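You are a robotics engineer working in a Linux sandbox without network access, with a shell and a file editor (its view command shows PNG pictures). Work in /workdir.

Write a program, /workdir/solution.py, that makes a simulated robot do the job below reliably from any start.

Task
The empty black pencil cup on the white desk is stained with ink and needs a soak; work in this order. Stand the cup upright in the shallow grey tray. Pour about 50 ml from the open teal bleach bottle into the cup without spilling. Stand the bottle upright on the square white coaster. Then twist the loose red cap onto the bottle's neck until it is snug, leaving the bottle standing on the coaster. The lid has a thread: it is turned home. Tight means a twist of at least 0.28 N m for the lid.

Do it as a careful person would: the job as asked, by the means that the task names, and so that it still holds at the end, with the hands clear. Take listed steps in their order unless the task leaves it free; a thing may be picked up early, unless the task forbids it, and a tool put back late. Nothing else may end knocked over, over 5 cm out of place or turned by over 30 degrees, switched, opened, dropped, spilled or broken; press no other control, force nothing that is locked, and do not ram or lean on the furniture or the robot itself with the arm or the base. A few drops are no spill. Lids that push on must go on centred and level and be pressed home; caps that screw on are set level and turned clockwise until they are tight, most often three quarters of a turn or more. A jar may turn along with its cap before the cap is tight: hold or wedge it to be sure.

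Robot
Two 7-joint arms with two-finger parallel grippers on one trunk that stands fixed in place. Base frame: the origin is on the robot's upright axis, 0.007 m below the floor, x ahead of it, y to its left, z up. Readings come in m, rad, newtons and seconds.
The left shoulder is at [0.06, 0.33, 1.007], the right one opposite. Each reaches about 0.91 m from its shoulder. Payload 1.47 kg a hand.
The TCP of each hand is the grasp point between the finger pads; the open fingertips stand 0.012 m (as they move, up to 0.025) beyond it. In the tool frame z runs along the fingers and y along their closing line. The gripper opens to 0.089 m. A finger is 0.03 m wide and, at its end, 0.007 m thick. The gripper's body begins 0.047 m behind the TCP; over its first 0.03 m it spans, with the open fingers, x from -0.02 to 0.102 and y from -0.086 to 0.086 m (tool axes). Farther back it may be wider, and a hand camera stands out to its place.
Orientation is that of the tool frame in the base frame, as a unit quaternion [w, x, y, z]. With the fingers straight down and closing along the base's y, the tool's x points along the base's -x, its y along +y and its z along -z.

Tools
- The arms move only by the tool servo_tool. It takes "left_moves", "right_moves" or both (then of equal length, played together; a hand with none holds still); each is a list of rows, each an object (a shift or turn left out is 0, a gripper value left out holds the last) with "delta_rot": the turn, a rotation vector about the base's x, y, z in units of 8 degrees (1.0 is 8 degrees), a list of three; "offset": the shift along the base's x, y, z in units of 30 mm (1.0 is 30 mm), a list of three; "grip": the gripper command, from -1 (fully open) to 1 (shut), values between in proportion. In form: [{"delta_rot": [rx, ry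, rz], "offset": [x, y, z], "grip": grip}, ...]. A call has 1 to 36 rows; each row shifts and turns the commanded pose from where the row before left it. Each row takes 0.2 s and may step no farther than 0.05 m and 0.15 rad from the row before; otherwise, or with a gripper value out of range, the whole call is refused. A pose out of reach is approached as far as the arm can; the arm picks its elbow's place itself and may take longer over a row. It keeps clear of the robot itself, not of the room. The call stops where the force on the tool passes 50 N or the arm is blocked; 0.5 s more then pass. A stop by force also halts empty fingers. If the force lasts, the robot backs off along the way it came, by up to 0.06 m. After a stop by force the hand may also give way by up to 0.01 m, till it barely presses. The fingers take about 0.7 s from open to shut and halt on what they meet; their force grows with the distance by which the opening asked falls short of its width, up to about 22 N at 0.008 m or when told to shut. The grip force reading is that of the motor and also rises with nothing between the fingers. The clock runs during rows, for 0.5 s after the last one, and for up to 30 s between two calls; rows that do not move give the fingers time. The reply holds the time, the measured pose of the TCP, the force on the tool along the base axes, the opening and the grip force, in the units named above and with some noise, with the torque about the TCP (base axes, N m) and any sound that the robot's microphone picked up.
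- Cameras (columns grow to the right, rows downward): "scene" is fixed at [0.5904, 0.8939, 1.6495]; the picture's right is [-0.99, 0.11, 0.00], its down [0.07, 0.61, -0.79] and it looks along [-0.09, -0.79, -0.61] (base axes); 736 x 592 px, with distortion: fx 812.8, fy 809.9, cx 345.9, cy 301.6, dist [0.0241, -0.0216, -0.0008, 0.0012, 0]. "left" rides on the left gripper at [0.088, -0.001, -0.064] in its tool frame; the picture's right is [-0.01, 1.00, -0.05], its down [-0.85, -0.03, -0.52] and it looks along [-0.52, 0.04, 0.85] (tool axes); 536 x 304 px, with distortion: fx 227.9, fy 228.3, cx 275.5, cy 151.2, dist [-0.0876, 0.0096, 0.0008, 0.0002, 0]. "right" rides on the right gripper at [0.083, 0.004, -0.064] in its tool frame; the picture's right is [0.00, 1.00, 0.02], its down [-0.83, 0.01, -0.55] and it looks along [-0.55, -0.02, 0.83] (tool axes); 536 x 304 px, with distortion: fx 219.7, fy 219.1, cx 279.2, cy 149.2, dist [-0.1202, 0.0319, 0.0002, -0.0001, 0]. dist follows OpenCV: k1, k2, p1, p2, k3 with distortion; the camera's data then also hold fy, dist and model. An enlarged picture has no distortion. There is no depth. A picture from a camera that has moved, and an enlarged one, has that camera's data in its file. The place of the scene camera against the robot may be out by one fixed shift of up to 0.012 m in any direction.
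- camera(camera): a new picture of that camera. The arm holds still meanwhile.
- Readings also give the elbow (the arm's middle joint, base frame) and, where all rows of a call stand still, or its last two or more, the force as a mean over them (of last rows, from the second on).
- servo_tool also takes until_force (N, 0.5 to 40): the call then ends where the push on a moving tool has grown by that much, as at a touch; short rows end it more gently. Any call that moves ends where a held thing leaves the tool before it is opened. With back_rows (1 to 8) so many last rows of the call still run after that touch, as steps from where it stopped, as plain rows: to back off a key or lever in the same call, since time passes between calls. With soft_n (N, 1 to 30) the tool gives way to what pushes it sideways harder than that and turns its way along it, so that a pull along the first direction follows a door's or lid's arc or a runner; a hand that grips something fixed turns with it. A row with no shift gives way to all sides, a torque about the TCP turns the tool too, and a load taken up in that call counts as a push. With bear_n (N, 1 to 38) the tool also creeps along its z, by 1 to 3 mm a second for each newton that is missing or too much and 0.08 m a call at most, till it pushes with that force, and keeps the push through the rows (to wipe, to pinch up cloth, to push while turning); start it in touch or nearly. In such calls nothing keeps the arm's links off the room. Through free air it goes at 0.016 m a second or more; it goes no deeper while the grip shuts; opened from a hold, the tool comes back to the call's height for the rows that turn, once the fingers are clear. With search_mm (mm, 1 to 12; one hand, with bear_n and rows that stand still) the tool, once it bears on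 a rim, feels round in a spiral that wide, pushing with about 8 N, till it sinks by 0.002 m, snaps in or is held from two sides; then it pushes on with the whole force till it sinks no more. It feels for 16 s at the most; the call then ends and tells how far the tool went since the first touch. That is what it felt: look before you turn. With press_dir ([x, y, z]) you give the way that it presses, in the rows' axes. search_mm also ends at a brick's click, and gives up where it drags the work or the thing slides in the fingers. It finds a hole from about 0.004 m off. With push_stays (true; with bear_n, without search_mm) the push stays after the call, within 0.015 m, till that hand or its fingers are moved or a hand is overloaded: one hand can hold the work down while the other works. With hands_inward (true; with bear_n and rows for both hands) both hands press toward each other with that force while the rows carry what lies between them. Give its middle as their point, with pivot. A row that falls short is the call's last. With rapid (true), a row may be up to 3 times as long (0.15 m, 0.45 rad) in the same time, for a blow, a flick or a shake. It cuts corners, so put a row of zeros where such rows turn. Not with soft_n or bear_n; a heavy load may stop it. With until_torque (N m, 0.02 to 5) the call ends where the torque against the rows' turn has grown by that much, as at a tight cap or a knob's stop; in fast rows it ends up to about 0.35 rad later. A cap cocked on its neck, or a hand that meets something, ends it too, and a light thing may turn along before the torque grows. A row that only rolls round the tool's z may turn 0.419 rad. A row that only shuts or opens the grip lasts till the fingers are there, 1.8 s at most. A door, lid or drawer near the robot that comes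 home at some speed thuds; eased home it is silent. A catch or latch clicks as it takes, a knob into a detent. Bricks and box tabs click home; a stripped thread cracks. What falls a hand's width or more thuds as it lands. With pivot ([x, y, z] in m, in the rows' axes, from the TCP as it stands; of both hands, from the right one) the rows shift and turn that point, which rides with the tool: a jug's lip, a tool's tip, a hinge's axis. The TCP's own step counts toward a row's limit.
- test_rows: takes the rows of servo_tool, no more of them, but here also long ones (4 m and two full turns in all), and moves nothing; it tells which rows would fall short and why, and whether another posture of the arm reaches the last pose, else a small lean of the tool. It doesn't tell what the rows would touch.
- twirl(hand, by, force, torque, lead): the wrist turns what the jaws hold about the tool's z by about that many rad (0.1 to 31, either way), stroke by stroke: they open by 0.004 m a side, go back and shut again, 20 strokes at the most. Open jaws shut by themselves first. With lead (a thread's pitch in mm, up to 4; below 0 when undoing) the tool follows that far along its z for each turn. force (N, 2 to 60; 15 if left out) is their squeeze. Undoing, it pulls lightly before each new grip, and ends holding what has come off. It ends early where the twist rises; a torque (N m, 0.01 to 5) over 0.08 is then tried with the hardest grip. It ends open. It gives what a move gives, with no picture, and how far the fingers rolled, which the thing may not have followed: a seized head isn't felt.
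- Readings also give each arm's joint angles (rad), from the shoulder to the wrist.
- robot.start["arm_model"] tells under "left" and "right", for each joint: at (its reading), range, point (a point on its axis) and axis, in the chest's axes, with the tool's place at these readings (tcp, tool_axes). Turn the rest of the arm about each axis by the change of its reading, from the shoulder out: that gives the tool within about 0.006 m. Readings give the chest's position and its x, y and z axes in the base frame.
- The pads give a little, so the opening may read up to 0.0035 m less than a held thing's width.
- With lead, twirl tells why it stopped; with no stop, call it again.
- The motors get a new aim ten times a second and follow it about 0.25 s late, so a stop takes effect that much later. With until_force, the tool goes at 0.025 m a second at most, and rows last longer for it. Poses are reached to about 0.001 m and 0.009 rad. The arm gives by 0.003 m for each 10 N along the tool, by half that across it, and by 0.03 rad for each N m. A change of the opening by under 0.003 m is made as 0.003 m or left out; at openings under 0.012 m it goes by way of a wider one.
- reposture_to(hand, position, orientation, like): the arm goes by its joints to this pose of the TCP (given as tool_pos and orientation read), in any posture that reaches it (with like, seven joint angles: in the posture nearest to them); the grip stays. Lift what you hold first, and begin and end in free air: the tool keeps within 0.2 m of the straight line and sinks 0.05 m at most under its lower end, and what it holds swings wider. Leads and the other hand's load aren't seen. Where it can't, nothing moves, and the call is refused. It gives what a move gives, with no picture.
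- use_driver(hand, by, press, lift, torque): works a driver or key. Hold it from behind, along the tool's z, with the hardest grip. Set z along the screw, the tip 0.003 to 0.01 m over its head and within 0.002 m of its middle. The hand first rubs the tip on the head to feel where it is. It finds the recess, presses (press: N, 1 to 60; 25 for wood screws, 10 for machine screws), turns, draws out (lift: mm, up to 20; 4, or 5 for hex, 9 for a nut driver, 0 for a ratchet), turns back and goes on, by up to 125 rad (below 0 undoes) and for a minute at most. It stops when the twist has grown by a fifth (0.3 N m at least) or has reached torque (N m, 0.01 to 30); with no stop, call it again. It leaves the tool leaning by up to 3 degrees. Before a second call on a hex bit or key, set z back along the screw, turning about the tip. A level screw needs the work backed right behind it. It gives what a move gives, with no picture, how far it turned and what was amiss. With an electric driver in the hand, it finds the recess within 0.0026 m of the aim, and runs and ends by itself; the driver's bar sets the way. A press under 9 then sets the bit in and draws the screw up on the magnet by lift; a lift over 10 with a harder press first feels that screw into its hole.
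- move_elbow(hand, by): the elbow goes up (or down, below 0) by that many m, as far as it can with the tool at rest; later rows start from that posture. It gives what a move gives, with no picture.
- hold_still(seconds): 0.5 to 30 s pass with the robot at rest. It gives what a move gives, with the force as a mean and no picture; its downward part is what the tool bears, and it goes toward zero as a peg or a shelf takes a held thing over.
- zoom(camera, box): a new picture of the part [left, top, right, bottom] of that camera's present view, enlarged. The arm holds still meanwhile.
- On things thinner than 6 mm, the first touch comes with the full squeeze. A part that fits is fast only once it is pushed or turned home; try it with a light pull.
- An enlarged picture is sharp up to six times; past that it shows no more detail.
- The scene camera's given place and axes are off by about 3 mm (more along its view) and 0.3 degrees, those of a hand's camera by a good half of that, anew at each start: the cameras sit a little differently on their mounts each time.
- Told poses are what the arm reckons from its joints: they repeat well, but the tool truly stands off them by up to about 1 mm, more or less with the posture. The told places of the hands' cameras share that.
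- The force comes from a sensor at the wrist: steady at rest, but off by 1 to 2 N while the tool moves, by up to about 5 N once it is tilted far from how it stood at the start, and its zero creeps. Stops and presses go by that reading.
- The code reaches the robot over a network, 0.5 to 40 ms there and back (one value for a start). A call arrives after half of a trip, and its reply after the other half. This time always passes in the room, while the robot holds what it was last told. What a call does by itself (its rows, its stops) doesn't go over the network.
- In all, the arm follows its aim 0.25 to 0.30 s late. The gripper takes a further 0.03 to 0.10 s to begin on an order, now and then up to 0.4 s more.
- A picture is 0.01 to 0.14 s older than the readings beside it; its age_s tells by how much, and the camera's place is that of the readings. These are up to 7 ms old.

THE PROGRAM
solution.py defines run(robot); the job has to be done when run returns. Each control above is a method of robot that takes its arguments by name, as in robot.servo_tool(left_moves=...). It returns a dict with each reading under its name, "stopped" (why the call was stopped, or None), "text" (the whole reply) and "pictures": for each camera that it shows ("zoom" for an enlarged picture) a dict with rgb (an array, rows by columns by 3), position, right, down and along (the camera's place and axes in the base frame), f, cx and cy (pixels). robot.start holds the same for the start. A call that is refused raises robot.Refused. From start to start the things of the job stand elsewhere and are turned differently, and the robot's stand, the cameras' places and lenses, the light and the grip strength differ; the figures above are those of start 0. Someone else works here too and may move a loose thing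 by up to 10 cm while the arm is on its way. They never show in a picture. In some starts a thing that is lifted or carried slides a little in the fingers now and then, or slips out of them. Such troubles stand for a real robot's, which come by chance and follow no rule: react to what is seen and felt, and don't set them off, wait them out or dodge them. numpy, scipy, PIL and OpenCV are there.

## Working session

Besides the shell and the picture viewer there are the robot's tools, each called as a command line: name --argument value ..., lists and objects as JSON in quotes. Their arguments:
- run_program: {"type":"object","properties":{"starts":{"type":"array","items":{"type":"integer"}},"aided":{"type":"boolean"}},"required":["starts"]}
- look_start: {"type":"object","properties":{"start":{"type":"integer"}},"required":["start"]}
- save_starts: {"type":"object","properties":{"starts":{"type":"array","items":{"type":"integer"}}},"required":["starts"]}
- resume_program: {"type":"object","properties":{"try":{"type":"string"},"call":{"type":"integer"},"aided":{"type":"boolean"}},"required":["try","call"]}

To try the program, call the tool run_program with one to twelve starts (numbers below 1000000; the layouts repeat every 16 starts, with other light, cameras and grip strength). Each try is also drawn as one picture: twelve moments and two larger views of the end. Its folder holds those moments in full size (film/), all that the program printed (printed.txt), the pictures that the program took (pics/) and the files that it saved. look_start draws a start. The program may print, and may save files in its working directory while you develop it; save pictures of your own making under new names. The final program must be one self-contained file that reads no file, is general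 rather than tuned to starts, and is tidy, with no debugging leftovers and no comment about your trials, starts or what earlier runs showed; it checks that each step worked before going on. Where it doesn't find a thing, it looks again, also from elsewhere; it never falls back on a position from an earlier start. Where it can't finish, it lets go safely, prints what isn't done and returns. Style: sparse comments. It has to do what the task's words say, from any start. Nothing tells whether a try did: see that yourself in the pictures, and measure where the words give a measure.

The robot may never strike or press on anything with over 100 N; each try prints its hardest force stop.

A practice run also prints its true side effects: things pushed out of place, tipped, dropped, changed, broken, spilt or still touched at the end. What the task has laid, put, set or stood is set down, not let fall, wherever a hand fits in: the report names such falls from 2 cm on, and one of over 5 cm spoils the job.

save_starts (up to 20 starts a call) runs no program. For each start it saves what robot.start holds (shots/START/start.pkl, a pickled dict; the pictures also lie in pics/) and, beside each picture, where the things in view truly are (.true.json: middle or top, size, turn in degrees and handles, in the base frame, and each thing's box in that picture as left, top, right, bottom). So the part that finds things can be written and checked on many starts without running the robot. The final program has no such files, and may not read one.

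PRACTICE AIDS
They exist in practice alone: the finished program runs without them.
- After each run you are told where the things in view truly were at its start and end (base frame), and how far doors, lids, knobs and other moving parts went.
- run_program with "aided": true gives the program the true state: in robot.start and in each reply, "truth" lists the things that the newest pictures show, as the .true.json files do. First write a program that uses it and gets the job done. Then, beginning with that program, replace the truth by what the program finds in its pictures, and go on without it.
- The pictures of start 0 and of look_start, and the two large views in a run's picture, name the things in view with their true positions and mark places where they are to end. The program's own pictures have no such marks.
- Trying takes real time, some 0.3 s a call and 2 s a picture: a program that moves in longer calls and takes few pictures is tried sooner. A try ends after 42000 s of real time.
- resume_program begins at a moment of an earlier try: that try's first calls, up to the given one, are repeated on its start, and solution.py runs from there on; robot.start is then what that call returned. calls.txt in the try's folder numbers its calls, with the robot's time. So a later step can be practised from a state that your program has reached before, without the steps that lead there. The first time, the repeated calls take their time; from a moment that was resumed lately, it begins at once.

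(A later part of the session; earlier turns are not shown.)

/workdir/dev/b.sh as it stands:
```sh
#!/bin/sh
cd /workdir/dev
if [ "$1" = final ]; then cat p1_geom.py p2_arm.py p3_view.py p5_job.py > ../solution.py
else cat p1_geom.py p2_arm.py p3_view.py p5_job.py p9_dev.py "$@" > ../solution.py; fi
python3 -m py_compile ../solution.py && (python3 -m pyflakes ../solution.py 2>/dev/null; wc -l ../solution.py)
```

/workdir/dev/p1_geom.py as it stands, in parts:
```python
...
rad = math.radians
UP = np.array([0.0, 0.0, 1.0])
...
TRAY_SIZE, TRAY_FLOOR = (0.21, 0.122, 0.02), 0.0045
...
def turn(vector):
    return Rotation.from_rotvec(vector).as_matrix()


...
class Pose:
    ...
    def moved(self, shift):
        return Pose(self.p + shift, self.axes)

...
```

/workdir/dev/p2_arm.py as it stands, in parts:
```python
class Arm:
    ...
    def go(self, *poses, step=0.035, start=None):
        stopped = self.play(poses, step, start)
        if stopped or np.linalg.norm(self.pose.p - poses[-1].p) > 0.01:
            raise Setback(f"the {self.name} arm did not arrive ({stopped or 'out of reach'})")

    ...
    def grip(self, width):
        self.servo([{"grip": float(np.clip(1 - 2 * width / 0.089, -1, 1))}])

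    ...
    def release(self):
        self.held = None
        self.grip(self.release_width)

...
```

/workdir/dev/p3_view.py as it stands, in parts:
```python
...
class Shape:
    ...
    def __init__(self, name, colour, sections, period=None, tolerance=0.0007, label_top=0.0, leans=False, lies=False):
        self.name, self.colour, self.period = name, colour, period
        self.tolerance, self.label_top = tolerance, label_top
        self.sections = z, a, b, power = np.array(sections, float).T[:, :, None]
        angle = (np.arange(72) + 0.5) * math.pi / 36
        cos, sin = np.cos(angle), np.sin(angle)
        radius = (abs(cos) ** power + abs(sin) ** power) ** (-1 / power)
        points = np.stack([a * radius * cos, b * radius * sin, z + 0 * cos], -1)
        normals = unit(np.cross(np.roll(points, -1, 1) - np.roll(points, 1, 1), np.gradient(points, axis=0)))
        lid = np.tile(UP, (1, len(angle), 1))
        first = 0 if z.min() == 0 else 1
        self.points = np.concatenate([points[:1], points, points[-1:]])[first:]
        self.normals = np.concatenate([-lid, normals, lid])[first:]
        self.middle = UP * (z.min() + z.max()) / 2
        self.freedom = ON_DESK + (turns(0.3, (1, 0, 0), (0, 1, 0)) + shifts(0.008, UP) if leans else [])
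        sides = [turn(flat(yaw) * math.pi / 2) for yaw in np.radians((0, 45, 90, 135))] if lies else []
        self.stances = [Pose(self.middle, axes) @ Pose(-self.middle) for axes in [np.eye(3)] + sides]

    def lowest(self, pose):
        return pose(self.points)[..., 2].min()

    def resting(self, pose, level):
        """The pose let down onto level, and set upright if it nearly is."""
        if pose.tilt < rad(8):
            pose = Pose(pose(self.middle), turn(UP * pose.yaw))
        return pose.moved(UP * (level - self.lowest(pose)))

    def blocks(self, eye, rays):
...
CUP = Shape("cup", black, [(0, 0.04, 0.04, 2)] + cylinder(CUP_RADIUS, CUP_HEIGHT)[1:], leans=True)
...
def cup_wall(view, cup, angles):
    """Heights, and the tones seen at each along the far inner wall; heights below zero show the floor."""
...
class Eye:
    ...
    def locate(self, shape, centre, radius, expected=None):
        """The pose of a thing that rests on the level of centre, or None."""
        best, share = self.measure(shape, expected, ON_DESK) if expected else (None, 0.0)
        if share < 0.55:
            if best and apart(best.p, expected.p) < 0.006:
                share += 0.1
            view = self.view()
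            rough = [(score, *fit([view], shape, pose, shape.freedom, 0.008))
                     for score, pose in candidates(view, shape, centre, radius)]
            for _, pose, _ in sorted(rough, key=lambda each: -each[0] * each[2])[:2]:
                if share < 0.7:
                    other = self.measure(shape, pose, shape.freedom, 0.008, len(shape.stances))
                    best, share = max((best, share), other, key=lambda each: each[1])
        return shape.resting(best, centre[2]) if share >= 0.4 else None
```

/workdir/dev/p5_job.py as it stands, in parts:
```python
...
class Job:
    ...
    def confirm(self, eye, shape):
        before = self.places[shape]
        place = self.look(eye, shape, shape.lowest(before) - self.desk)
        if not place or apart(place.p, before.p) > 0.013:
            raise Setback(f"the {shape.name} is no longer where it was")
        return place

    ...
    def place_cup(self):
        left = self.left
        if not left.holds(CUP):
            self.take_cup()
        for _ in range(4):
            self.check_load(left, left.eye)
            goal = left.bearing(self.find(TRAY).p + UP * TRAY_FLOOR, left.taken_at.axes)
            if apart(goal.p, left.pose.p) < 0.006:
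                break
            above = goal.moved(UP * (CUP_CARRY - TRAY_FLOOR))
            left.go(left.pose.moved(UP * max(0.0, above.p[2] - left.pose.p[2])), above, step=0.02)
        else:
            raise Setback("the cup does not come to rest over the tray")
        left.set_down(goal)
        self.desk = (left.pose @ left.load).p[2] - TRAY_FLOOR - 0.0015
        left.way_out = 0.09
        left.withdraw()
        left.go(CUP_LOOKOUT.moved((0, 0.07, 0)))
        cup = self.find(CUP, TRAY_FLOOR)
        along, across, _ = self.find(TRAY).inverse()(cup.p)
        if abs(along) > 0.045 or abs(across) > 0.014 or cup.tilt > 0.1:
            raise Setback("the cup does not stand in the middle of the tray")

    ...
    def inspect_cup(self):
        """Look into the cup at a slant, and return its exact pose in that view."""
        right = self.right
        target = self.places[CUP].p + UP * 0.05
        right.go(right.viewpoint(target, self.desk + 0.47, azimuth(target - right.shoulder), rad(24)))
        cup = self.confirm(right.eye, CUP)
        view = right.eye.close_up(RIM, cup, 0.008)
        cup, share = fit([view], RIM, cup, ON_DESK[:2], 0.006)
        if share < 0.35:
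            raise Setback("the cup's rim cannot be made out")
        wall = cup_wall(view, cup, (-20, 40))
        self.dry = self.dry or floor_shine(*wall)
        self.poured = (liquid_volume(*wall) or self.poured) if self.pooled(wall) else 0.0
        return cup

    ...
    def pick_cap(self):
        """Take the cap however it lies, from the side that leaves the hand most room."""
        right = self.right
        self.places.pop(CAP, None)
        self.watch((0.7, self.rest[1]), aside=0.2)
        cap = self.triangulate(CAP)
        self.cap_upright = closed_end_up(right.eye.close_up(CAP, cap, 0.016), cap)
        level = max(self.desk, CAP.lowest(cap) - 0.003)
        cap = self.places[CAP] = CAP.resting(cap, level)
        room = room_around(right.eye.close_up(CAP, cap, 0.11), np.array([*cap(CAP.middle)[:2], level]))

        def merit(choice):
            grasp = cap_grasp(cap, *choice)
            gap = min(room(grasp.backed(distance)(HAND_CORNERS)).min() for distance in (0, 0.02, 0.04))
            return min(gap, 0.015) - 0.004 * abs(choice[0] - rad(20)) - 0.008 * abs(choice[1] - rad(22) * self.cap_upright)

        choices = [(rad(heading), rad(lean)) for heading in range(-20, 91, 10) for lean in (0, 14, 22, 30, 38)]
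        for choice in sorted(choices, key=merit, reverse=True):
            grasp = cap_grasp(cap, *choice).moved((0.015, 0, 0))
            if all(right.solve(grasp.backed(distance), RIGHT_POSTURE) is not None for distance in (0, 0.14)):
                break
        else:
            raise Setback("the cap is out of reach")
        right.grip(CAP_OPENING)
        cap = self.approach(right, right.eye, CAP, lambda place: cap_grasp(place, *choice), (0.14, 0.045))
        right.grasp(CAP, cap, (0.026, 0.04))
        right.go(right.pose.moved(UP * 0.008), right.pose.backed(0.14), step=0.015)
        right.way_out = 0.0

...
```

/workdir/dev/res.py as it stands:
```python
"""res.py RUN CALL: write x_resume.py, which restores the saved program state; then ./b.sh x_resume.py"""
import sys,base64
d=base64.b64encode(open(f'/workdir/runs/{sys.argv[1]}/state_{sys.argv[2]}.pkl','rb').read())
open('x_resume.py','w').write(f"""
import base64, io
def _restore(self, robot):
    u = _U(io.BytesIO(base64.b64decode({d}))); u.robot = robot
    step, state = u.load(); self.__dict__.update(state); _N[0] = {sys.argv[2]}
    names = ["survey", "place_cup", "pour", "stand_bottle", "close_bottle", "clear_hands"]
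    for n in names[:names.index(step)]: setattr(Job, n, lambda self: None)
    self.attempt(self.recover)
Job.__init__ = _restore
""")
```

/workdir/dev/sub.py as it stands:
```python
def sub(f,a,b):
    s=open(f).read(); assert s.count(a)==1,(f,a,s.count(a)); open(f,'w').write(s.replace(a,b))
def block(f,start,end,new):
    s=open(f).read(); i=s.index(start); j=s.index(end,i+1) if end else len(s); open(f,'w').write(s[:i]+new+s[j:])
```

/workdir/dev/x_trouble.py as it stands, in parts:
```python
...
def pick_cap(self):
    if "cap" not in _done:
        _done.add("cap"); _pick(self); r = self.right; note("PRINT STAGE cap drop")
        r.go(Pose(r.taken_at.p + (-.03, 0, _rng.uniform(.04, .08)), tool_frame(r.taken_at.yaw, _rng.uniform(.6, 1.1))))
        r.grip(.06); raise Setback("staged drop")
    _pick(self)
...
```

run_program --starts '[20,25,22,27]' --aided true

```text
start 20: the program ran to its end; ended at 200 s after 187 calls; force stops 0; side effects: none; picture: runs/031_start20/film.png
truly, at the start (base frame, m): pencil cup middle [0.784, 0.159, 0.805], turned -104.0 degrees; stone tray middle [0.601, 0.097, 0.768], turned -88.0 degrees; bleach bottle middle [0.58, -0.079, 0.889], turned 93.0 degrees; transfer coaster middle [0.587, -0.185, 0.761], turned -90.0 degrees
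truly, at the end (base frame, m): pencil cup middle [0.601, 0.1, 0.809], turned -105.0 degrees; stone tray middle [0.601, 0.097, 0.768], turned -88.0 degrees; bleach bottle middle [0.586, -0.187, 0.896], turned 159.0 degrees; transfer coaster middle [0.587, -0.185, 0.761], turned -89.0 degrees; book middle [0.681, -0.381, 0.792], turned -99.0 degrees; book middle [0.667, -0.386, 0.776], turned -109.0 degrees; book middle [0.599, -0.37, 0.762], turned -101.0 degrees; alarm clock hour button middle [0.749, -0.54, 0.816], slid to -0.0 (shut 0.0, open 0.003); cd player stop button middle [0.71, -0.053, 0.861], slid to -0.0 (shut 0.0, open 0.003); lid middle [0.717, -0.155, 0.772], turned -138.0 degrees; alarm clock minute button middle [0.752, -0.571, 0.816], slid to -0.0 (shut 0.0, open 0.003); alarm clock alarm switch middle [0.793, -0.541, 0.827], turned to 0.0 degrees (shut 0.0, open 50.0); music cd middle [0.598, -0.622, 0.774], turned -97.0 degrees; cd stand middle [0.598, -0.622, 0.768], turned 173.0 degrees; cd player skip button middle [0.712, 0.031, 0.861], slid to -0.0 (shut 0.0, open 0.003); alarm clock middle [0.788, -0.586, 0.792], turned -85.0 degrees
truly, parts that move: cd player stop button slides from 0 (shut) to 3 (open) mm: -0 at the start, -0 to -0 on the way, -0 at the end; cd player skip button slides from 0 (shut) to 3 (open) mm: -0 at the start, -0 to -0 on the way, -0 at the end; cd player lid turns from 0 (shut) to 85 (open) degrees: -0 at the start, -0 to -0 on the way, -0 at the end; cd player play button slides from 0 (shut) to 3 (open) mm: -0 at the start, -0 to -0 on the way, -0 at the end; desk lamp power switch turns from 0 (shut) to 50 (open) degrees: -0 at the start, -0 to -0 on the way, -0 at the end; desk drawer slides from 0 (shut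) to 300 (open) mm: 0 at the start, 0 to 0 on the way, 0 at the end; soap dispenser pump slides from 0 (shut) to 13 (open) mm: -0 at the start, -0 to -0 on the way, -0 at the end; shampoo pump bottle pump slides from 0 (shut) to 13 (open) mm: -0 at the start, -0 to -0 on the way, -0 at the end
[132] Setback: staged drop.
[158] Setback: the cap cannot be made out in the fingers.
[163] Setback: the cap cannot be made out in the fingers.
[168] Setback: the cap cannot be made out in the fingers.
[173] Setback: the cap cannot be made out in the fingers.
[178] Setback: the cap cannot be made out in the fingers.
[187] Not done: twist the cap tight; leave the bottle standing on the coaster.

start 25: the program ran to its end; ended at 141 s after 137 calls; force stops 0; side effects: none; picture: runs/031_start25/film.png
truly, at the start (base frame, m): pencil cup middle [0.808, 0.151, 0.798], turned -100.0 degrees; stone tray middle [0.607, 0.197, 0.76], turned -68.0 degrees; bleach bottle middle [0.602, -0.099, 0.882], turned 119.0 degrees; transfer coaster middle [0.564, -0.2, 0.754], turned 167.0 degrees
truly, at the end (base frame, m): pencil cup middle [0.691, 0.226, 0.81], turned -93.0 degrees; stone tray middle [0.605, 0.196, 0.76], turned -68.0 degrees; bleach bottle middle [0.602, -0.099, 0.882], turned 119.0 degrees; transfer coaster middle [0.564, -0.2, 0.754], turned 167.0 degrees; desk lamp middle [0.774, 0.218, 0.91], turned -94.0 degrees; cd player play button middle [0.737, 0.055, 0.854], slid to -0.0 (shut 0.0, open 0.003); cd player skip button middle [0.735, 0.029, 0.854], slid to -0.0 (shut 0.0, open 0.003); soap dispenser pump middle [0.756, 0.497, 0.837], slid to -0.0 (shut 0.0, open 0.013); cd player stop button middle [0.73, -0.055, 0.854],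 slid to -0.0 (shut 0.0, open 0.003); desk drawer middle [0.686, 0.176, 0.638], slid to 0.0 (shut 0.0, open 0.3); headset middle [0.621, 0.526, 0.759], turned -86.0 degrees; cd player lid middle [0.816, -0.01, 0.88], turned to -0.0 degrees (shut 0.0, open 85.0); soap dispenser middle [0.758, 0.488, 0.75], turned -74.0 degrees; cd player middle [0.802, -0.009, 0.807], turned -94.0 degrees; shampoo pump bottle pump middle [0.804, 0.575, 0.877], slid to -0.0 (shut 0.0, open 0.013); sleeve pack middle [0.888, 0.479, 0.769], turned -90.0 degrees
truly, parts that move: cd player stop button slides from 0 (shut) to 3 (open) mm: -0 at the start, -0 to -0 on the way, -0 at the end; cd player skip button slides from 0 (shut) to 3 (open) mm: -0 at the start, -0 to -0 on the way, -0 at the end; cd player play button slides from 0 (shut) to 3 (open) mm: -0 at the start, -0 to -0 on the way, -0 at the end; cd player lid turns from 0 (shut) to 85 (open) degrees: -0 at the start, -0 to -0 on the way, -0 at the end; desk lamp power switch turns from 0 (shut) to 50 (open) degrees: -0 at the start, -0 to 0.6 on the way, 0.6 at the end; desk drawer slides from 0 (shut) to 300 (open) mm: 0 at the start, 0 to 0 on the way, 0 at the end; soap dispenser pump slides from 0 (shut) to 13 (open) mm: -0 at the start, -0 to -0 on the way, -0 at the end; shampoo pump bottle pump slides from 0 (shut) to 13 (open) mm: -0 at the start, -0 to -0 on the way, -0 at the end
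[67] Setback: the hand met something on its way to the cup.
[86] Setback: the cup is no longer where it was.
[103] Setback: the hand met something on its way to the cup.
[118] Setback: the hand met something on its way to the cup.
[133] Setback: the hand met something on its way to the cup.
[137] Not done: stand the cup in the tray; pour 50 ml into the cup; stand the bottle on the coaster; twist the cap tight; leave the bottle standing on the coaster.

start 22: the program ran to its end; ended at 205 s after 188 calls; force stops 0; side effects: none; picture: runs/031_start22/film.png
truly, at the start (base frame, m): pencil cup middle [0.827, 0.058, 0.796], turned -104.0 degrees; stone tray middle [0.619, 0.001, 0.758], turned -96.0 degrees; bleach bottle middle [0.648, -0.188, 0.88], turned -2.0 degrees; transfer coaster middle [0.575, -0.289, 0.752], turned -95.0 degrees
truly, at the end (base frame, m): 
truly, parts that move: cd player stop button slides from 0 (shut) to 3 (open) mm: -0 at the start, -0 to -0 on the way, -0 at the end; cd player skip button slides from 0 (shut) to 3 (open) mm: -0 at the start, -0 to -0 on the way, -0 at the end; cd player play button slides from 0 (shut) to 3 (open) mm: -0 at the start, -0 to -0 on the way, -0 at the end; cd player lid turns from 0 (shut) to 85 (open) degrees: -0 at the start, -0 to -0 on the way, -0 at the end; desk lamp power switch turns from 0 (shut) to 50 (open) degrees: -0 at the start, -0 to -0 on the way, -0 at the end; desk drawer slides from 0 (shut) to 300 (open) mm: 0 at the start, 0 to 0 on the way, 0 at the end; soap dispenser pump slides from 0 (shut) to 13 (open) mm: -0 at the start, -0 to -0 on the way, -0 at the end; alarm clock alarm switch turns from 0 (shut) to 50 (open) degrees: 0 at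 the start, 0 to 0 on the way, 0 at the end
[133] Setback: staged drop.
[159] Setback: the cap cannot be made out in the fingers.
[164] Setback: the cap cannot be made out in the fingers.
[169] Setback: the cap cannot be made out in the fingers.
[174] Setback: the cap cannot be made out in the fingers.
[179] Setback: the cap cannot be made out in the fingers.
[188] Not done: twist the cap tight; leave the bottle standing on the coaster.

start 27: the program ran to its end; ended at 202 s after 186 calls; force stops 0; side effects: none; picture: runs/031_start27/film.png
truly, at the start (base frame, m): pencil cup middle [0.813, 0.197, 0.793], turned -91.0 degrees; stone tray middle [0.602, 0.142, 0.755], turned -82.0 degrees; bleach bottle middle [0.597, -0.055, 0.877], turned 62.0 degrees; transfer coaster middle [0.602, -0.166, 0.749], turned -83.0 degrees
truly, at the end (base frame, m): pencil cup middle [0.604, 0.146, 0.797], turned -84.0 degrees; stone tray middle [0.603, 0.142, 0.755], turned -82.0 degrees; bleach bottle middle [0.601, -0.165, 0.884], turned -18.0 degrees; transfer coaster middle [0.602, -0.166, 0.749], turned -83.0 degrees; book middle [0.642, -0.356, 0.749], turned -73.0 degrees; book middle [0.718, -0.324, 0.779], turned -72.0 degrees; book middle [0.71, -0.338, 0.763], turned -81.0 degrees; music cd middle [0.685, -0.551, 0.762], turned -76.0 degrees; cd stand middle [0.685, -0.551, 0.756], turned -166.0 degrees; alarm clock hour button middle [0.822, -0.497, 0.804], slid to -0.0 (shut 0.0, open 0.003); alarm clock minute button middle [0.819, -0.529, 0.804], slid to -0.0 (shut 0.0, open 0.003); cd player stop button middle [0.746, -0.005, 0.849], slid to -0.0 (shut 0.0, open 0.003); alarm clock snooze button middle [0.811, -0.597,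 0.804], slid to -0.0 (shut 0.0, open 0.003); alarm clock middle [0.851, -0.551, 0.779], turned -96.0 degrees; cd player skip button middle [0.747, 0.079, 0.849], slid to -0.0 (shut 0.0, open 0.003); alarm clock battery cover middle [0.861, -0.584, 0.817], turned to -0.0 degrees (shut 0.0, open 110.0)
truly, parts that move: cd player stop button slides from 0 (shut) to 3 (open) mm: -0 at the start, -0 to -0 on the way, -0 at the end; cd player skip button slides from 0 (shut) to 3 (open) mm: -0 at the start, -0 to -0 on the way, -0 at the end; cd player lid turns from 0 (shut) to 85 (open) degrees: -0 at the start, -0 to -0 on the way, -0 at the end; cd player play button slides from 0 (shut) to 3 (open) mm: -0 at the start, -0 to -0 on the way, -0 at the end; desk lamp power switch turns from 0 (shut) to 50 (open) degrees: -0 at the start, -0 to -0 on the way, -0 at the end; desk drawer slides from 0 (shut) to 300 (open) mm: 0 at the start, 0 to 0 on the way, 0 at the end; soap dispenser pump slides from 0 (shut) to 13 (open) mm: -0 at the start, -0 to -0 on the way, -0 at the end; shampoo pump bottle pump slides from 0 (shut) to 13 (open) mm: -0 at the start, -0 to -0 on the way, -0 at the end
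[131] Setback: staged drop.
[157] Setback: the cap cannot be made out in the fingers.
[162] Setback: the cap cannot be made out in the fingers.
[167] Setback: the cap cannot be made out in the fingers.
[172] Setback: the cap cannot be made out in the fingers.
[177] Setback: the cap cannot be made out in the fingers.
[186] Not done: twist the cap tight; leave the bottle standing on the coaster.
```

```bash
cd /workdir/dev; sed -n '/^11[2-9] /,/^159 /p' ../runs/031_start20/log.txt | cut -c1-170 | awk 'NR<62'; for s in 20 25 22 27; do echo == $s; grep -E 'STAGE|TRUE moved (pencil|desk lamp\[|lid|cd player\[|stone)' ../runs/031_start$s/log.txt | sed 's/ *TRUE moved//' | tr '\n' ';' ; echo; done
```

```text
112  camera right stand_bottle>take_cap>pick_cap>pick_cap>triangulate>find>look
    fit#135 cap share 1.00 [ 0.7258 -0.1637  0.7567] yaw 1 tilt 0.0 d [ 0.8 -0.5 -0.6] ERR [ 0.8  1.3 -1.3] yaw 0 tilt 0.0/0
    fit#136 cap share 0.33 [ 0.7118 -0.455   0.7572] yaw 0 tilt 0.0 d [ 1.8  3.2 -0.1] ERR [ -13.2 -290.    -0.8] yaw 0 tilt 0.0/0
    fit#137 cap share 0.23 [ 0.6434 -0.4431  0.7572] yaw 0 tilt 0.0 d [ 3.4  5.1 -0.1] ERR [ -81.6 -278.1   -0.8] yaw -0 tilt 0.0/0
113  zoom right stand_bottle>take_cap>pick_cap>pick_cap>triangulate>find>look
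    fit#139 cap share 0.92 [ 0.7248 -0.1653  0.757 ] yaw 0 tilt 0.0 d [-0.9 -1.6  0.3] ERR [-0.2 -0.3 -1. ] yaw 0 tilt 0.0/0
    fit#142 cap share 0.55 [ 0.7235 -0.1491  0.7703] yaw 5 tilt 90.0 d [-1.   0.7 -0.3] ERR [-0.2  2.  -1.7] yaw 0 tilt 90.0/0
    fit#145 cap share 0.56 [ 0.7154 -0.1556  0.7706] yaw 57 tilt 90.0 d [ 1.4  0.5 -0. ] ERR [ 2.1  1.8 -1.4] yaw -0 tilt 90.0/0
    fit#148 cap share 0.53 [ 0.7095 -0.1661  0.7705] yaw 27 tilt 90.0 d [-2.6  0.4 -0.2] ERR [-1.8  1.7 -1.5] yaw -0 tilt 90.0/0
    fit#149 cap share 0.51 [ 0.7111 -0.1624  0.7706] yaw 16 tilt 90.0 d [-0.7  1.4 -0.1] ERR [ 0.1  2.7 -1.4] yaw 0 tilt 90.0/0
    fit#151 cap share 0.47 [ 0.7135 -0.1711  0.7707] yaw -54 tilt 90.0 d [-0.9  0.9  0.1] ERR [-0.2  2.2 -1.3] yaw -0 tilt 90.0/0
    fit#152 cap share 0.54 [ 0.7143 -0.1722  0.7705] yaw -49 tilt 90.0 d [-1.   0.8 -0.1] ERR [-0.2  2.1 -1.5] yaw -0 tilt 90.0/0
114 132.2   right=3 [0.6733, -0.3586, 1.1602] open 0.0704 F [0.7, -0.5, 0.6]   stand_bottle>take_cap>pick_cap>pick_cap>triangulate>watch
115  zoom right stand_bottle>take_cap>pick_cap>pick_cap>triangulate
116 133.8   right=5 [0.6715, -0.1855, 1.1598] open 0.0704 F [0.7, -0.3, 0.7]   stand_bottle>take_cap>pick_cap>pick_cap>triangulate>watch
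117  zoom right stand_bottle>take_cap>pick_cap>pick_cap>triangulate
118  zoom right stand_bottle>take_cap>pick_cap>pick_cap>triangulate>find>look
    fit#154 cap share 1.00 [ 0.7241 -0.1644  0.7572] yaw 0 tilt 0.0 d [-0.8  0.9 -0. ] ERR [-0.9  0.6 -0.8] yaw 0 tilt 0.0/0
    fit#157 cap share 0.90 [ 0.7244 -0.1644  0.7562] yaw 0 tilt 0.0 d [ 0.3 -0.  -1. ] ERR [-0.6  0.6 -1.8] yaw 0 tilt 0.0/0
119  zoom right stand_bottle>take_cap>pick_cap>pick_cap
120  zoom right stand_bottle>take_cap>pick_cap>pick_cap
121 134.9   right=1 [0.6717, -0.1852, 1.1593] open 0.0524 F [0.47, -0.36, 0.27]   stand_bottle>take_cap>pick_cap>pick_cap
122 136.9   right=7 [0.6689, -0.1853, 0.9202] open 0.0524 F [-0.2, -0.1, 0.8]   stand_bottle>take_cap>pick_cap>pick_cap>approach
123  zoom right stand_bottle>take_cap>pick_cap>pick_cap>approach>confirm>look
    fit#158 cap share 1.00 [ 0.7239 -0.1657  0.7574] yaw 0 tilt 0.0 d [-0.4 -1.2  0.1] ERR [-1.1 -0.7 -0.6] yaw 0 tilt 0.0/0
124 138.3   right=3 [0.7003, -0.1744, 0.8308] open 0.0524 F [0.1, -0.3, 0.7]   stand_bottle>take_cap>pick_cap>pick_cap>approach
125  zoom right stand_bottle>take_cap>pick_cap>pick_cap>approach>confirm>look
    fit#161 cap share 0.88 [ 0.7239 -0.1657  0.7568] yaw 0 tilt 0.0 d [-0.1 -0.  -0.5] ERR [-1.1 -0.7 -1.2] yaw 0 tilt 0.0/0
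126 139.1   right=1 [0.7023, -0.1734, 0.828] open 0.0524 F [0.3, -0.2, 0.5]   stand_bottle>take_cap>pick_cap>pick_cap>approach
127 142.4   right=14 until_force=5 [0.7167, -0.1674, 0.7902] open 0.0524 F [0.2, -0.4, 0.6]   stand_bottle>take_cap>pick_cap>pick_cap>approach
128  zoom right stand_bottle>take_cap>pick_cap>pick_cap>approach>confirm>look
    fit#164 cap share 0.81 [ 0.7246 -0.1656  0.7579] yaw 0 tilt 0.0 d [0.7 0.1 0.7] ERR [-0.4 -0.6 -0.1] yaw 0 tilt 0.0/0
129 143.7   right=1 [0.7167, -0.1675, 0.7903] open 0.0353 F [0.06, -0.33, 0.75]   stand_bottle>take_cap>pick_cap>pick_cap
130 146.2   right=10 [0.6664, -0.1861, 0.9197] open 0.0353 F [-0.4, -0.2, 0.6]   stand_bottle>take_cap>pick_cap>pick_cap
      TRUE moved lid [0.675, -0.183, 0.901] -131.0 0
PRINT STAGE cap drop
131 148.3   right=7 [0.6873, -0.1667, 0.8522] open 0.0353 F [0.4, -0.7, 1.6]   stand_bottle>take_cap>pick_cap
      TRUE moved lid [0.705, -0.16, 0.844] -123.0 41
132 149.3   right=1 [0.6874, -0.1667, 0.8521] open 0.0605 F [0.42, -0.78, 1.6]   stand_bottle>take_cap>pick_cap
      TRUE moved lid [0.717, -0.155, 0.772] -138.0 0
PRINT Setback: staged drop.
133 150.3  hold_still seconds=0.5 [0.5887, -0.0708, 0.917] open 0.0673 F [0.68, -0.66, -2.91]   recover
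134 151.3  hold_still seconds=0.5 [0.5887, -0.0708, 0.917] open 0.0673 F [0.68, -0.68, -2.92]   recover
135 152.0   left=1 [0.5887, -0.0708, 0.917] open 0.0673 F [0.6, -0.7, -2.9]   stand_bottle>tip
136 155.0   right=10 [0.5368, -0.2397, 1.1599] open 0.0605 F [0.4, -0.3, 0.9]   stand_bottle>watch
137  camera right stand_bottle>find>look
    fit#167 coaster share 0.84 [ 0.5865 -0.1831  0.7586] yaw 1 tilt 0.0 d [-1.   1.6  1.4] ERR [-0.5  1.9  1.1] yaw 1 tilt 0.0/0
    fit#168 coaster share 0.45 [ 0.5861 -0.1529  0.7578] yaw 4 tilt 0.0 d [1.1 1.8 0.6] ERR [-0.9 32.1  0.3] yaw 4 tilt 0.0/0
    fit#169 coaster share 0.27 [ 0.5481 -0.1331  0.7573] yaw 63 tilt 0.0 d [-1.9 -0.9  0.1] ERR [-38.9  51.9  -0.2] yaw -27 tilt 0.0/0
    fit#170 coaster share 0.31 [ 0.6355 -0.1825  0.7574] yaw 1 tilt 0.0 d [0.5 2.2 0.2] ERR [48.5  2.5 -0.1] yaw 1 tilt 0.0/0
138 cpu2.8 zoom right stand_bottle>find>look
    fit#171 coaster share 1.00 [ 0.5867 -0.1847  0.7586] yaw 0 tilt 0.0 d [ 0.2 -1.6 -0. ] ERR [-0.3  0.3  1.1] yaw 0 tilt 0.0/0
139  zoom right stand_bottle>check_load
    fit#174 bottle share 0.70 [ 0.5916 -0.0711  0.7778] yaw 166 tilt 0.8 d [ 1.   1.  -4.6] ERR [ 0.2  3.8 -4.7] yaw -2 tilt 0.8/0
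    fit#176 bottle share 0.45 [ 0.5855 -0.0484  0.801 ] yaw 167 tilt 8.9 d [-2.2  3.4 17.2] ERR [-2.8  4.5 16.9] yaw -1 tilt 8.9/0
140 160.8   left=11 [0.5843, -0.1864, 0.921] open 0.0673 F [0.5, -0.7, -2.8]   stand_bottle
      TRUE moved bleach bottle [0.587, -0.188, 0.918] 160.0 1
141 162.0   right=3 [0.535, -0.3387, 1.1603] open 0.0605 F [0.7, 0.0, 0.8]   stand_bottle>watch
142  zoom right stand_bottle>check_load
    fit#177 bottle share 0.77 [ 0.5876 -0.1839  0.7826] yaw 159 tilt 0.4 d [0.1 0.5 0.8] ERR [ 1.   3.5 -3.9] yaw -1 tilt 0.4/1
    fit#179 bottle share 0.58 [ 0.5875 -0.1764  0.7912] yaw 158 tilt 3.6 d [-0.2  1.1  9.1] ERR [0.7 3.4 4.4] yaw -2 tilt 3.6/1
== 20
 pencil cup [0.784, 0.156, 0.806] -105.0 0; pencil cup [0.722, 0.149, 0.835] -105.0 1;PRINT STAGE deep [0.0746 0.017  0.    ]; pencil cup [0.858, 0.174, 0.814] -105.0 1; pencil cup [0.859, 0.173, 0.806] -105.0 1; pencil cup [0.86, 0.17, 0.805] -105.0 0; pencil cup [0.722, 0.15, 0.834] -105.0 0;PRINT STAGE rim 0.04; pencil cup [0.64, 0.102, 0.833] -104.0 2; cd player[0.195, 0.165, 0.113] [0.78, -0.004, 0.814] -91.0 0; pencil cup [0.628, 0.104, 0.818] -111.0 14; pencil cup [0.628, 0.107, 0.818] -112.0 14; pencil cup [0.632, 0.105, 0.819] -106.0 15; pencil cup [0.63, 0.107, 0.85] -106.0 15; pencil cup [0.601, 0.098, 0.837] -106.0 1; pencil cup [0.601, 0.099, 0.81] -106.0 1; lid [0.675, -0.183, 0.901] -131.0 0;PRINT STAGE cap drop; lid [0.705, -0.16, 0.844] -123.0 41; lid [0.717, -0.155, 0.772] -138.0 0;
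== 25
 pencil cup [0.752, 0.142, 0.827] -100.0 1;PRINT STAGE deep [0.0623 0.0017 0.    ]; pencil cup [0.87, 0.15, 0.806] -100.0 1; pencil cup [0.872, 0.151, 0.798] -100.0 1; pencil cup [0.753, 0.144, 0.828] -99.0 1;PRINT STAGE rim 0.085; pencil cup [0.683, 0.234, 0.824] -99.0 2; pencil cup [0.681, 0.235, 0.817] -98.0 3; pencil cup [0.68, 0.241, 0.817] -107.0 3; pencil cup [0.683, 0.236, 0.818] -107.0 8; pencil cup [0.702, 0.222, 0.813] -96.0 38; pencil cup [0.693, 0.222, 0.811] -97.0 25;
== 22
 pencil cup [0.821, 0.056, 0.796] -112.0 0; pencil cup [0.759, 0.055, 0.826] -111.0 0;PRINT STAGE deep [0.0519 0.0006 0.    ]; pencil cup [0.873, 0.054, 0.804] -112.0 0; pencil cup [0.874, 0.057, 0.796] -112.0 0; pencil cup [0.867, 0.057, 0.796] -121.0 1; pencil cup [0.758, 0.055, 0.827] -121.0 0;PRINT STAGE rim 0.045; pencil cup [0.663, -0.001, 0.822] -121.0 1; cd player[0.195, 0.165, 0.113] [0.804, -0.109, 0.805] -86.0 0; pencil cup [0.656, 0.005, 0.811] -129.0 13; pencil cup [0.654, 0.008, 0.809] -127.0 17; pencil cup [0.658, 0.01, 0.811] -121.0 17; pencil cup [0.658, 0.014, 0.84] -121.0 17; pencil cup [0.617, -0.006, 0.825] -121.0 1; pencil cup [0.617, -0.004, 0.801] -121.0 1; lid [0.715, -0.289, 0.892] -142.0 0;PRINT STAGE cap drop; lid [0.735, -0.248, 0.846] -143.0 39; lid [0.823, -0.285, 0.763] -135.0 178;
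== 27
 pencil cup [0.749, 0.193, 0.822] -93.0 1;PRINT STAGE deep [0.0739 0.0187 0.    ]; pencil cup [0.886, 0.217, 0.8] -93.0 1; pencil cup [0.887, 0.217, 0.793] -93.0 0; pencil cup [0.75, 0.194, 0.817] -93.0 5;PRINT STAGE rim 0.045; pencil cup [0.649, 0.153, 0.825] -93.0 1; pencil cup [0.636, 0.153, 0.807] -95.0 17; pencil cup [0.639, 0.154, 0.808] -85.0 16; pencil cup [0.646, 0.155, 0.838] -86.0 16; pencil cup [0.604, 0.146, 0.825] -86.0 1; pencil cup [0.603, 0.146, 0.798] -86.0 1; lid [0.731, -0.141, 0.889] -104.0 0;PRINT STAGE cap drop; lid [0.757, -0.121, 0.83] -102.0 23; lid [0.863, -0.096, 0.76] -48.0 179;
```

```bash
cd /workdir/dev; python3 - <<'E'
from sub import *
f='p3_view.py'
sub(f,'''        self.tolerance, self.label_top = tolerance, label_top
''','''        self.tolerance, self.label_top, self.leans = tolerance, label_top, leans
''')
sub(f,'''        """The pose of a thing that rests on the level of centre, or None."""''','''        """The pose of a thing that rests on the level of centre, or is propped up a little; else None."""''')
sub(f,'''        return shape.resting(best, centre[2]) if share >= 0.4 else None
''','''        if share < 0.4:
            return None
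        return shape.resting(best, shape.lowest(best) if shape.leans else centre[2])
''')
sub(f,'''    def resting(self, pose, level):
        """The pose let down onto level, and set upright if it nearly is."""
        if pose.tilt < rad(8):
            pose = Pose(pose(self.middle), turn(UP * pose.yaw))
        return pose.moved(UP * (level - self.lowest(pose)))
''','''    def resting(self, pose, level):
        """The pose set upright if it nearly is, and let down onto level if that is given."""
        if pose.tilt < rad(8):
            pose = Pose(pose(self.middle) - self.middle, turn(UP * pose.yaw))
        return pose.moved(UP * (level - self.lowest(pose))) if level else pose
''')
sub(f,"shape.lowest(best) if shape.leans else centre[2]","None if shape.leans else centre[2]")
f='p5_job.py'
sub(f,"        cup = self.confirm(right.eye, CUP)\n","        cup = CUP.resting(self.confirm(right.eye, CUP), self.desk + TRAY_FLOOR)\n")
sub(f,'''        wall = cup_wall(view, cup, (-20, 40))
''','''        self.places[CUP], wall = cup, cup_wall(view, cup, (-20, 40))
''')
sub(f,'''            left.go(left.pose.moved(UP * max(0.0, above.p[2] - left.pose.p[2])), above, step=0.02)
''','''            raised = left.pose.moved(UP * max(0.0, above.p[2] - left.pose.p[2]))
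            left.go(raised, raised.moved((0.6 * min(0.0, above.p[0] - raised.p[0]), 0, 0)), above, step=0.02)
''')
sub(f,"for lean in (0, 14, 22, 30, 38)]","for lean in (0, 14, 22, 30, 38, 46)]")
sub('x_trouble.py',"r.grip(.06); raise","r.release(); raise")
E
cat > x_nohold.py <<'E'
_r2 = Job.__init__
def _init2(self, robot):
    _r2(self, robot); self.right.held = None
Job.__init__ = _init2
E
ls ../runs/031_start22/state*; python3 res.py 031_start22 133; ./b.sh x_resume.py x_nohold.py; tail -1 ../runs/031_start22/calls.txt | cut -c1-100
```

```text
../runs/031_start22/state_0.pkl
../runs/031_start22/state_133.pkl
../runs/031_start22/state_135.pkl
../runs/031_start22/state_155.pkl
../runs/031_start22/state_159.pkl
../runs/031_start22/state_161.pkl
../runs/031_start22/state_164.pkl
../runs/031_start22/state_166.pkl
../runs/031_start22/state_169.pkl
../runs/031_start22/state_171.pkl
../runs/031_start22/state_174.pkl
../runs/031_start22/state_176.pkl
../runs/031_start22/state_179.pkl
../runs/031_start22/state_181.pkl
../runs/031_start22/state_183.pkl
../runs/031_start22/state_8.pkl
../runs/031_start22/state_81.pkl
1188 ../solution.py
188 204.8 s servo_tool
```

resume_program --try "031_start22" --call 133 --aided true

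```text
start 22: the program ran to its end; ended at 358 s after 147 calls; force stops 0; side effects: none; picture: runs/032_start22/film.png
truly, at the start (base frame, m): pencil cup middle [0.827, 0.058, 0.796], turned -104.0 degrees; stone tray middle [0.619, 0.001, 0.758], turned -96.0 degrees; bleach bottle middle [0.648, -0.188, 0.88], turned -2.0 degrees; transfer coaster middle [0.575, -0.289, 0.752], turned -95.0 degrees
truly, at the end (base frame, m): pencil cup middle [0.617, -0.003, 0.8], turned -119.0 degrees; stone tray middle [0.619, 0.001, 0.758], turned -96.0 degrees; bleach bottle middle [0.575, -0.291, 0.887], turned -24.0 degrees; transfer coaster middle [0.575, -0.289, 0.752], turned -95.0 degrees; lid middle [0.575, -0.291, 1.008], turned 23.0 degrees; cd player stop button middle [0.738, -0.164, 0.852], slid to -0.0 (shut 0.0, open 0.003); book middle [0.598, -0.468, 0.752], turned -87.0 degrees; cd player skip button middle [0.732, -0.08, 0.852], slid to -0.0 (shut 0.0, open 0.003); cd player play button middle [0.731, -0.054, 0.852], slid to -0.0 (shut 0.0, open 0.003); book middle [0.678, -0.457, 0.782], turned -85.0 degrees; book middle [0.668, -0.467, 0.766], turned -95.0 degrees; book middle [0.662, -0.181, 0.604], turned -123.0 degrees; cd player middle [0.804, -0.109, 0.805], turned -86.0 degrees; cd player lid middle [0.817, -0.108, 0.879], turned to -0.0 degrees (shut 0.0, open 85.0); spiral notebook middle [0.678, -0.448, 0.648], turned -98.0 degrees; spiral notebook middle [0.675, -0.443, 0.637], turned -98.0 degrees
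truly, parts that move: cd player stop button slides from 0 (shut) to 3 (open) mm: -0 at the start, -0 to -0 on the way, -0 at the end; cd player skip button slides from 0 (shut) to 3 (open) mm: -0 at the start, -0 to -0 on the way, -0 at the end; cd player play button slides from 0 (shut) to 3 (open) mm: -0 at the start, -0 to -0 on the way, -0 at the end; cd player lid turns from 0 (shut) to 85 (open) degrees: -0 at the start, -0 to -0 on the way, -0 at the end; desk lamp power switch turns from 0 (shut) to 50 (open) degrees: -0 at the start, -0 to -0 on the way, -0 at the end; desk drawer slides from 0 (shut) to 300 (open) mm: 0 at the start, 0 to 0 on the way, 0 at the end; soap dispenser pump slides from 0 (shut) to 13 (open) mm: -0 at the start, -0 to -0 on the way, -0 at the end
[280] Done; the cup holds about 0 ml.
```

```bash
cd /workdir/dev; cat > tm.sh <<'E'
#!/bin/sh
# true moves and setbacks, compact
pat=${PAT:-'pencil|desk lamp\[|lid|cd player\[|stone|transfer|book'}
for r in "$@"; do d=$(ls -d ../runs/$r ../runs/*_start$r 2>/dev/null | tail -1); echo "== $d"
grep -E "PRINT|REFUSED|TRUE moved ($pat)" $d/log.txt | sed 's/ *TRUE moved//; s/, /,/g' | cut -c1-110 | tr '\n' ';'; echo; done
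E
chmod +x tm.sh; ./tm.sh 032_start22; grep -E 'topple' ../runs/032_start22/log.txt | grep -v zoom | cut -c1-130 | head -12;  python3 res.py 031_start27 131; ./b.sh x_resume.py x_nohold.py
```

```text
== ../runs/032_start22
 lid [0.788,-0.299,0.898] -110.0 180; lid [0.586,-0.346,1.14] -129.0 172; lid [0.569,-0.29,0.793] -100.0 126; lid [0.57,-0.29,0.778] -100.0 126; lid [0.593,-0.272,0.769] -76.0 180; lid [0.592,-0.272,0.91] -81.0 179; lid [0.587,-0.348,1.141] -100.0 158; lid [0.575,-0.289,0.795] -79.0 112; lid [0.574,-0.29,0.777] -79.0 113; lid [0.56,-0.297,0.773] -75.0 90; lid [0.56,-0.296,0.914] -75.0 89; lid [0.585,-0.348,1.145] -79.0 67; lid [0.574,-0.287,0.792] -50.0 21; lid [0.574,-0.288,0.776] -50.0 21; lid [0.563,-0.29,0.769] -49.0 0; lid [0.512,-0.308,0.899] -51.0 0; lid [0.587,-0.348,1.138] -72.0 0; lid [0.531,-0.447,1.138] -78.0 0; lid [0.515,-0.294,1.067] -67.0 0; lid [0.572,-0.292,1.053] -67.0 1; lid [0.574,-0.292,1.043] -67.0 0; lid [0.574,-0.291,1.032] -67.0 0; lid [0.575,-0.292,1.011] -67.0 1;PRINT Done; the cup holds about 0 ml.;
157 177.5   left=5 [0.6276, -0.1018, 0.9215] open 0.0676 F [-0.5, 0.8, -2.8]   stand_bottle>take_cap>topple_cap
158 180.8   right=10 [0.5793, -0.3466, 1.1529] open 0.0348 F [0.7, 0.0, 0.3]   stand_bottle>take_cap>topple_cap>watch
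159  camera right stand_bottle>take_cap>topple_cap>find>look
161 188.1   right=11 [0.5545, -0.2936, 0.7983] open 0.0348 F [1.8, -0.9, 0.4]   stand_bottle>take_cap>topple_cap
162 190.1   right=12 until_force=3.5 [0.5557, -0.2934, 0.7831] open 0.0348 F [2.1, -1.0, 0.9] STOP stopped in row 8 (right hand): 
163 191.1   right=1 [0.5557, -0.2944, 0.7831] open 0.052 F [1.77, -0.94, 0.7]   stand_bottle>take_cap>topple_cap
164 192.4   right=4 [0.5019, -0.308, 0.805] open 0.052 F [1.7, -0.8, 0.5]   stand_bottle>take_cap>topple_cap
186 213.1   left=1 [0.6275, -0.1022, 0.9215] open 0.0676 F [-0.3, 0.7, -2.6]   stand_bottle>take_cap>topple_cap
187 215.0   right=7 [0.5786, -0.3481, 1.1528] open 0.0348 F [0.7, -0.1, 0.4]   stand_bottle>take_cap>topple_cap>watch
189 218.8   right=11 [0.5598, -0.2931, 0.7985] open 0.0348 F [1.7, -0.8, 0.3]   stand_bottle>take_cap>topple_cap
190 221.1   right=12 until_force=3.5 [0.5587, -0.2932, 0.7805] open 0.0348 F [2.2, -0.6, 1.1] STOP stopped in row 9 (right hand): 
191 222.1   right=1 [0.5588, -0.2939, 0.7801] open 0.052 F [1.8, -0.79, 0.77]   stand_bottle>take_cap>topple_cap
1188 ../solution.py
```

View /workdir/runs/032_start22/film.png

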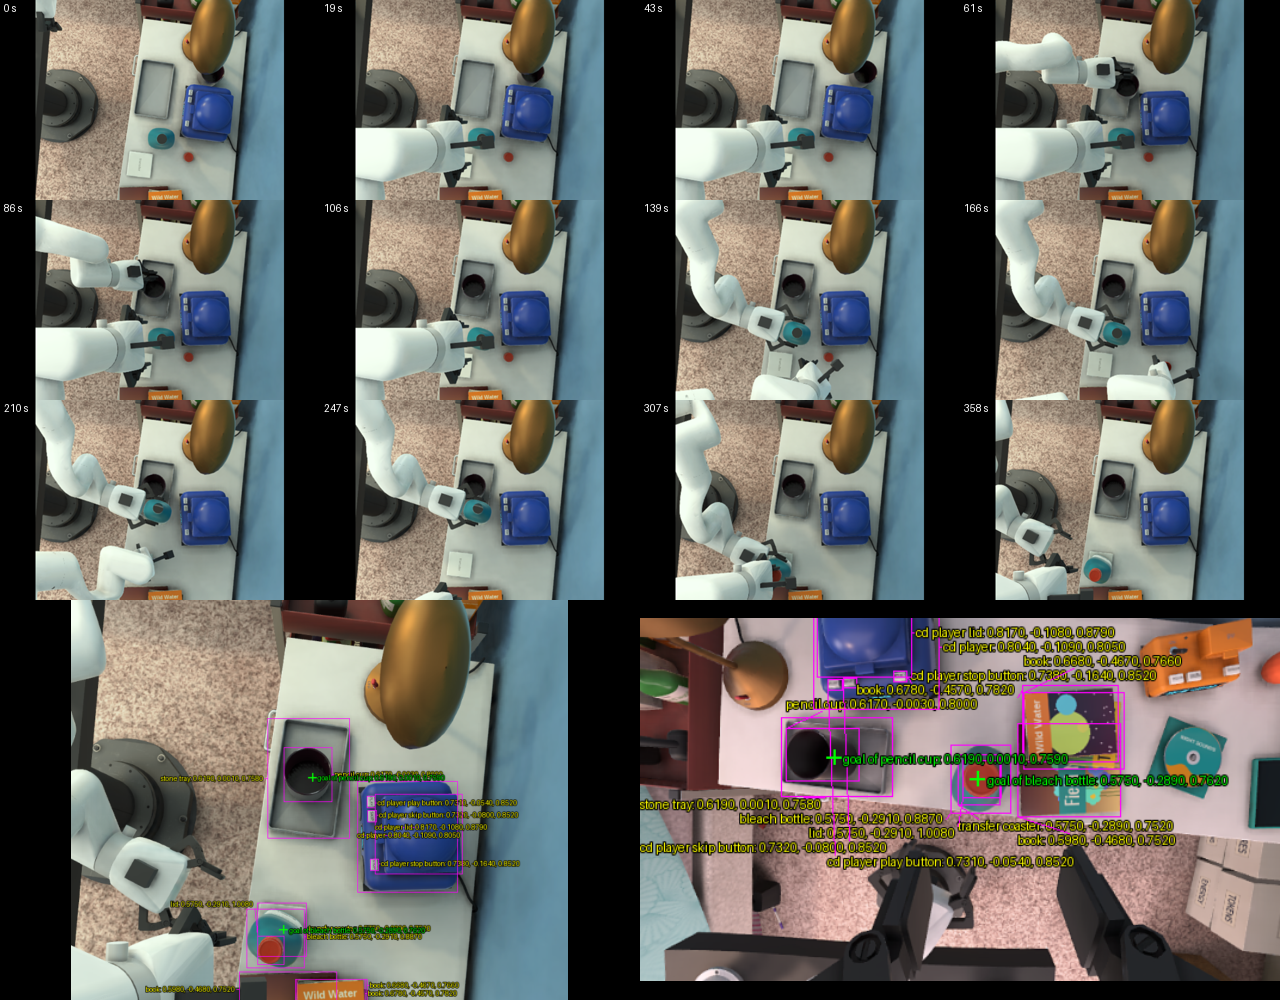

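resume_program --try "031_start27" --call 131 --aided true

```text
start 27: the program ran to its end; ended at 370 s after 171 calls; force stops 0; side effects: none; picture: runs/033_start27/film.png
truly, at the start (base frame, m): pencil cup middle [0.813, 0.197, 0.793], turned -91.0 degrees; stone tray middle [0.602, 0.142, 0.755], turned -82.0 degrees; bleach bottle middle [0.597, -0.055, 0.877], turned 62.0 degrees; transfer coaster middle [0.602, -0.166, 0.749], turned -83.0 degrees
truly, at the end (base frame, m): pencil cup middle [0.604, 0.146, 0.797], turned -84.0 degrees; stone tray middle [0.603, 0.142, 0.755], turned -82.0 degrees; bleach bottle middle [0.603, -0.167, 0.884], turned -22.0 degrees; transfer coaster middle [0.603, -0.166, 0.749], turned -83.0 degrees; lid middle [0.603, -0.167, 1.005], turned 4.0 degrees; cd player stop button middle [0.746, -0.005, 0.849], slid to -0.0 (shut 0.0, open 0.003); book middle [0.642, -0.356, 0.749], turned -73.0 degrees; book middle [0.717, -0.326, 0.779], turned -71.0 degrees; book middle [0.71, -0.338, 0.763], turned -81.0 degrees; cd player skip button middle [0.747, 0.079, 0.849], slid to -0.0 (shut 0.0, open 0.003); cd player play button middle [0.747, 0.105, 0.849], slid to -0.0 (shut 0.0, open 0.003); cd player lid middle [0.829, 0.044, 0.876], turned to -0.0 degrees (shut 0.0, open 85.0); cd player middle [0.816, 0.044, 0.802], turned -90.0 degrees; spiral notebook middle [0.706, -0.331, 0.645], turned -90.0 degrees; spiral notebook middle [0.702, -0.327, 0.634], turned -90.0 degrees; spiral notebook middle [0.698, -0.323, 0.623], turned -90.0 degrees
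truly, parts that move: cd player stop button slides from 0 (shut) to 3 (open) mm: -0 at the start, -0 to -0 on the way, -0 at the end; cd player skip button slides from 0 (shut) to 3 (open) mm: -0 at the start, -0 to -0 on the way, -0 at the end; cd player lid turns from 0 (shut) to 85 (open) degrees: -0 at the start, -0 to -0 on the way, -0 at the end; cd player play button slides from 0 (shut) to 3 (open) mm: -0 at the start, -0 to -0 on the way, -0 at the end; desk lamp power switch turns from 0 (shut) to 50 (open) degrees: -0 at the start, -0 to -0 on the way, -0 at the end; desk drawer slides from 0 (shut) to 300 (open) mm: 0 at the start, 0 to 0 on the way, 0 at the end; soap dispenser pump slides from 0 (shut) to 13 (open) mm: -0 at the start, -0 to -0 on the way, -0 at the end; shampoo pump bottle pump slides from 0 (shut) to 13 (open) mm: -0 at the start, -0 to -0 on the way, -0 at the end
[155] Setback: the left arm did not arrive (stopped in row 1 (right hand): the held thing left the tool; the commanded pose is now the measured one).
[302] Done; the cup holds about 0 ml.
```

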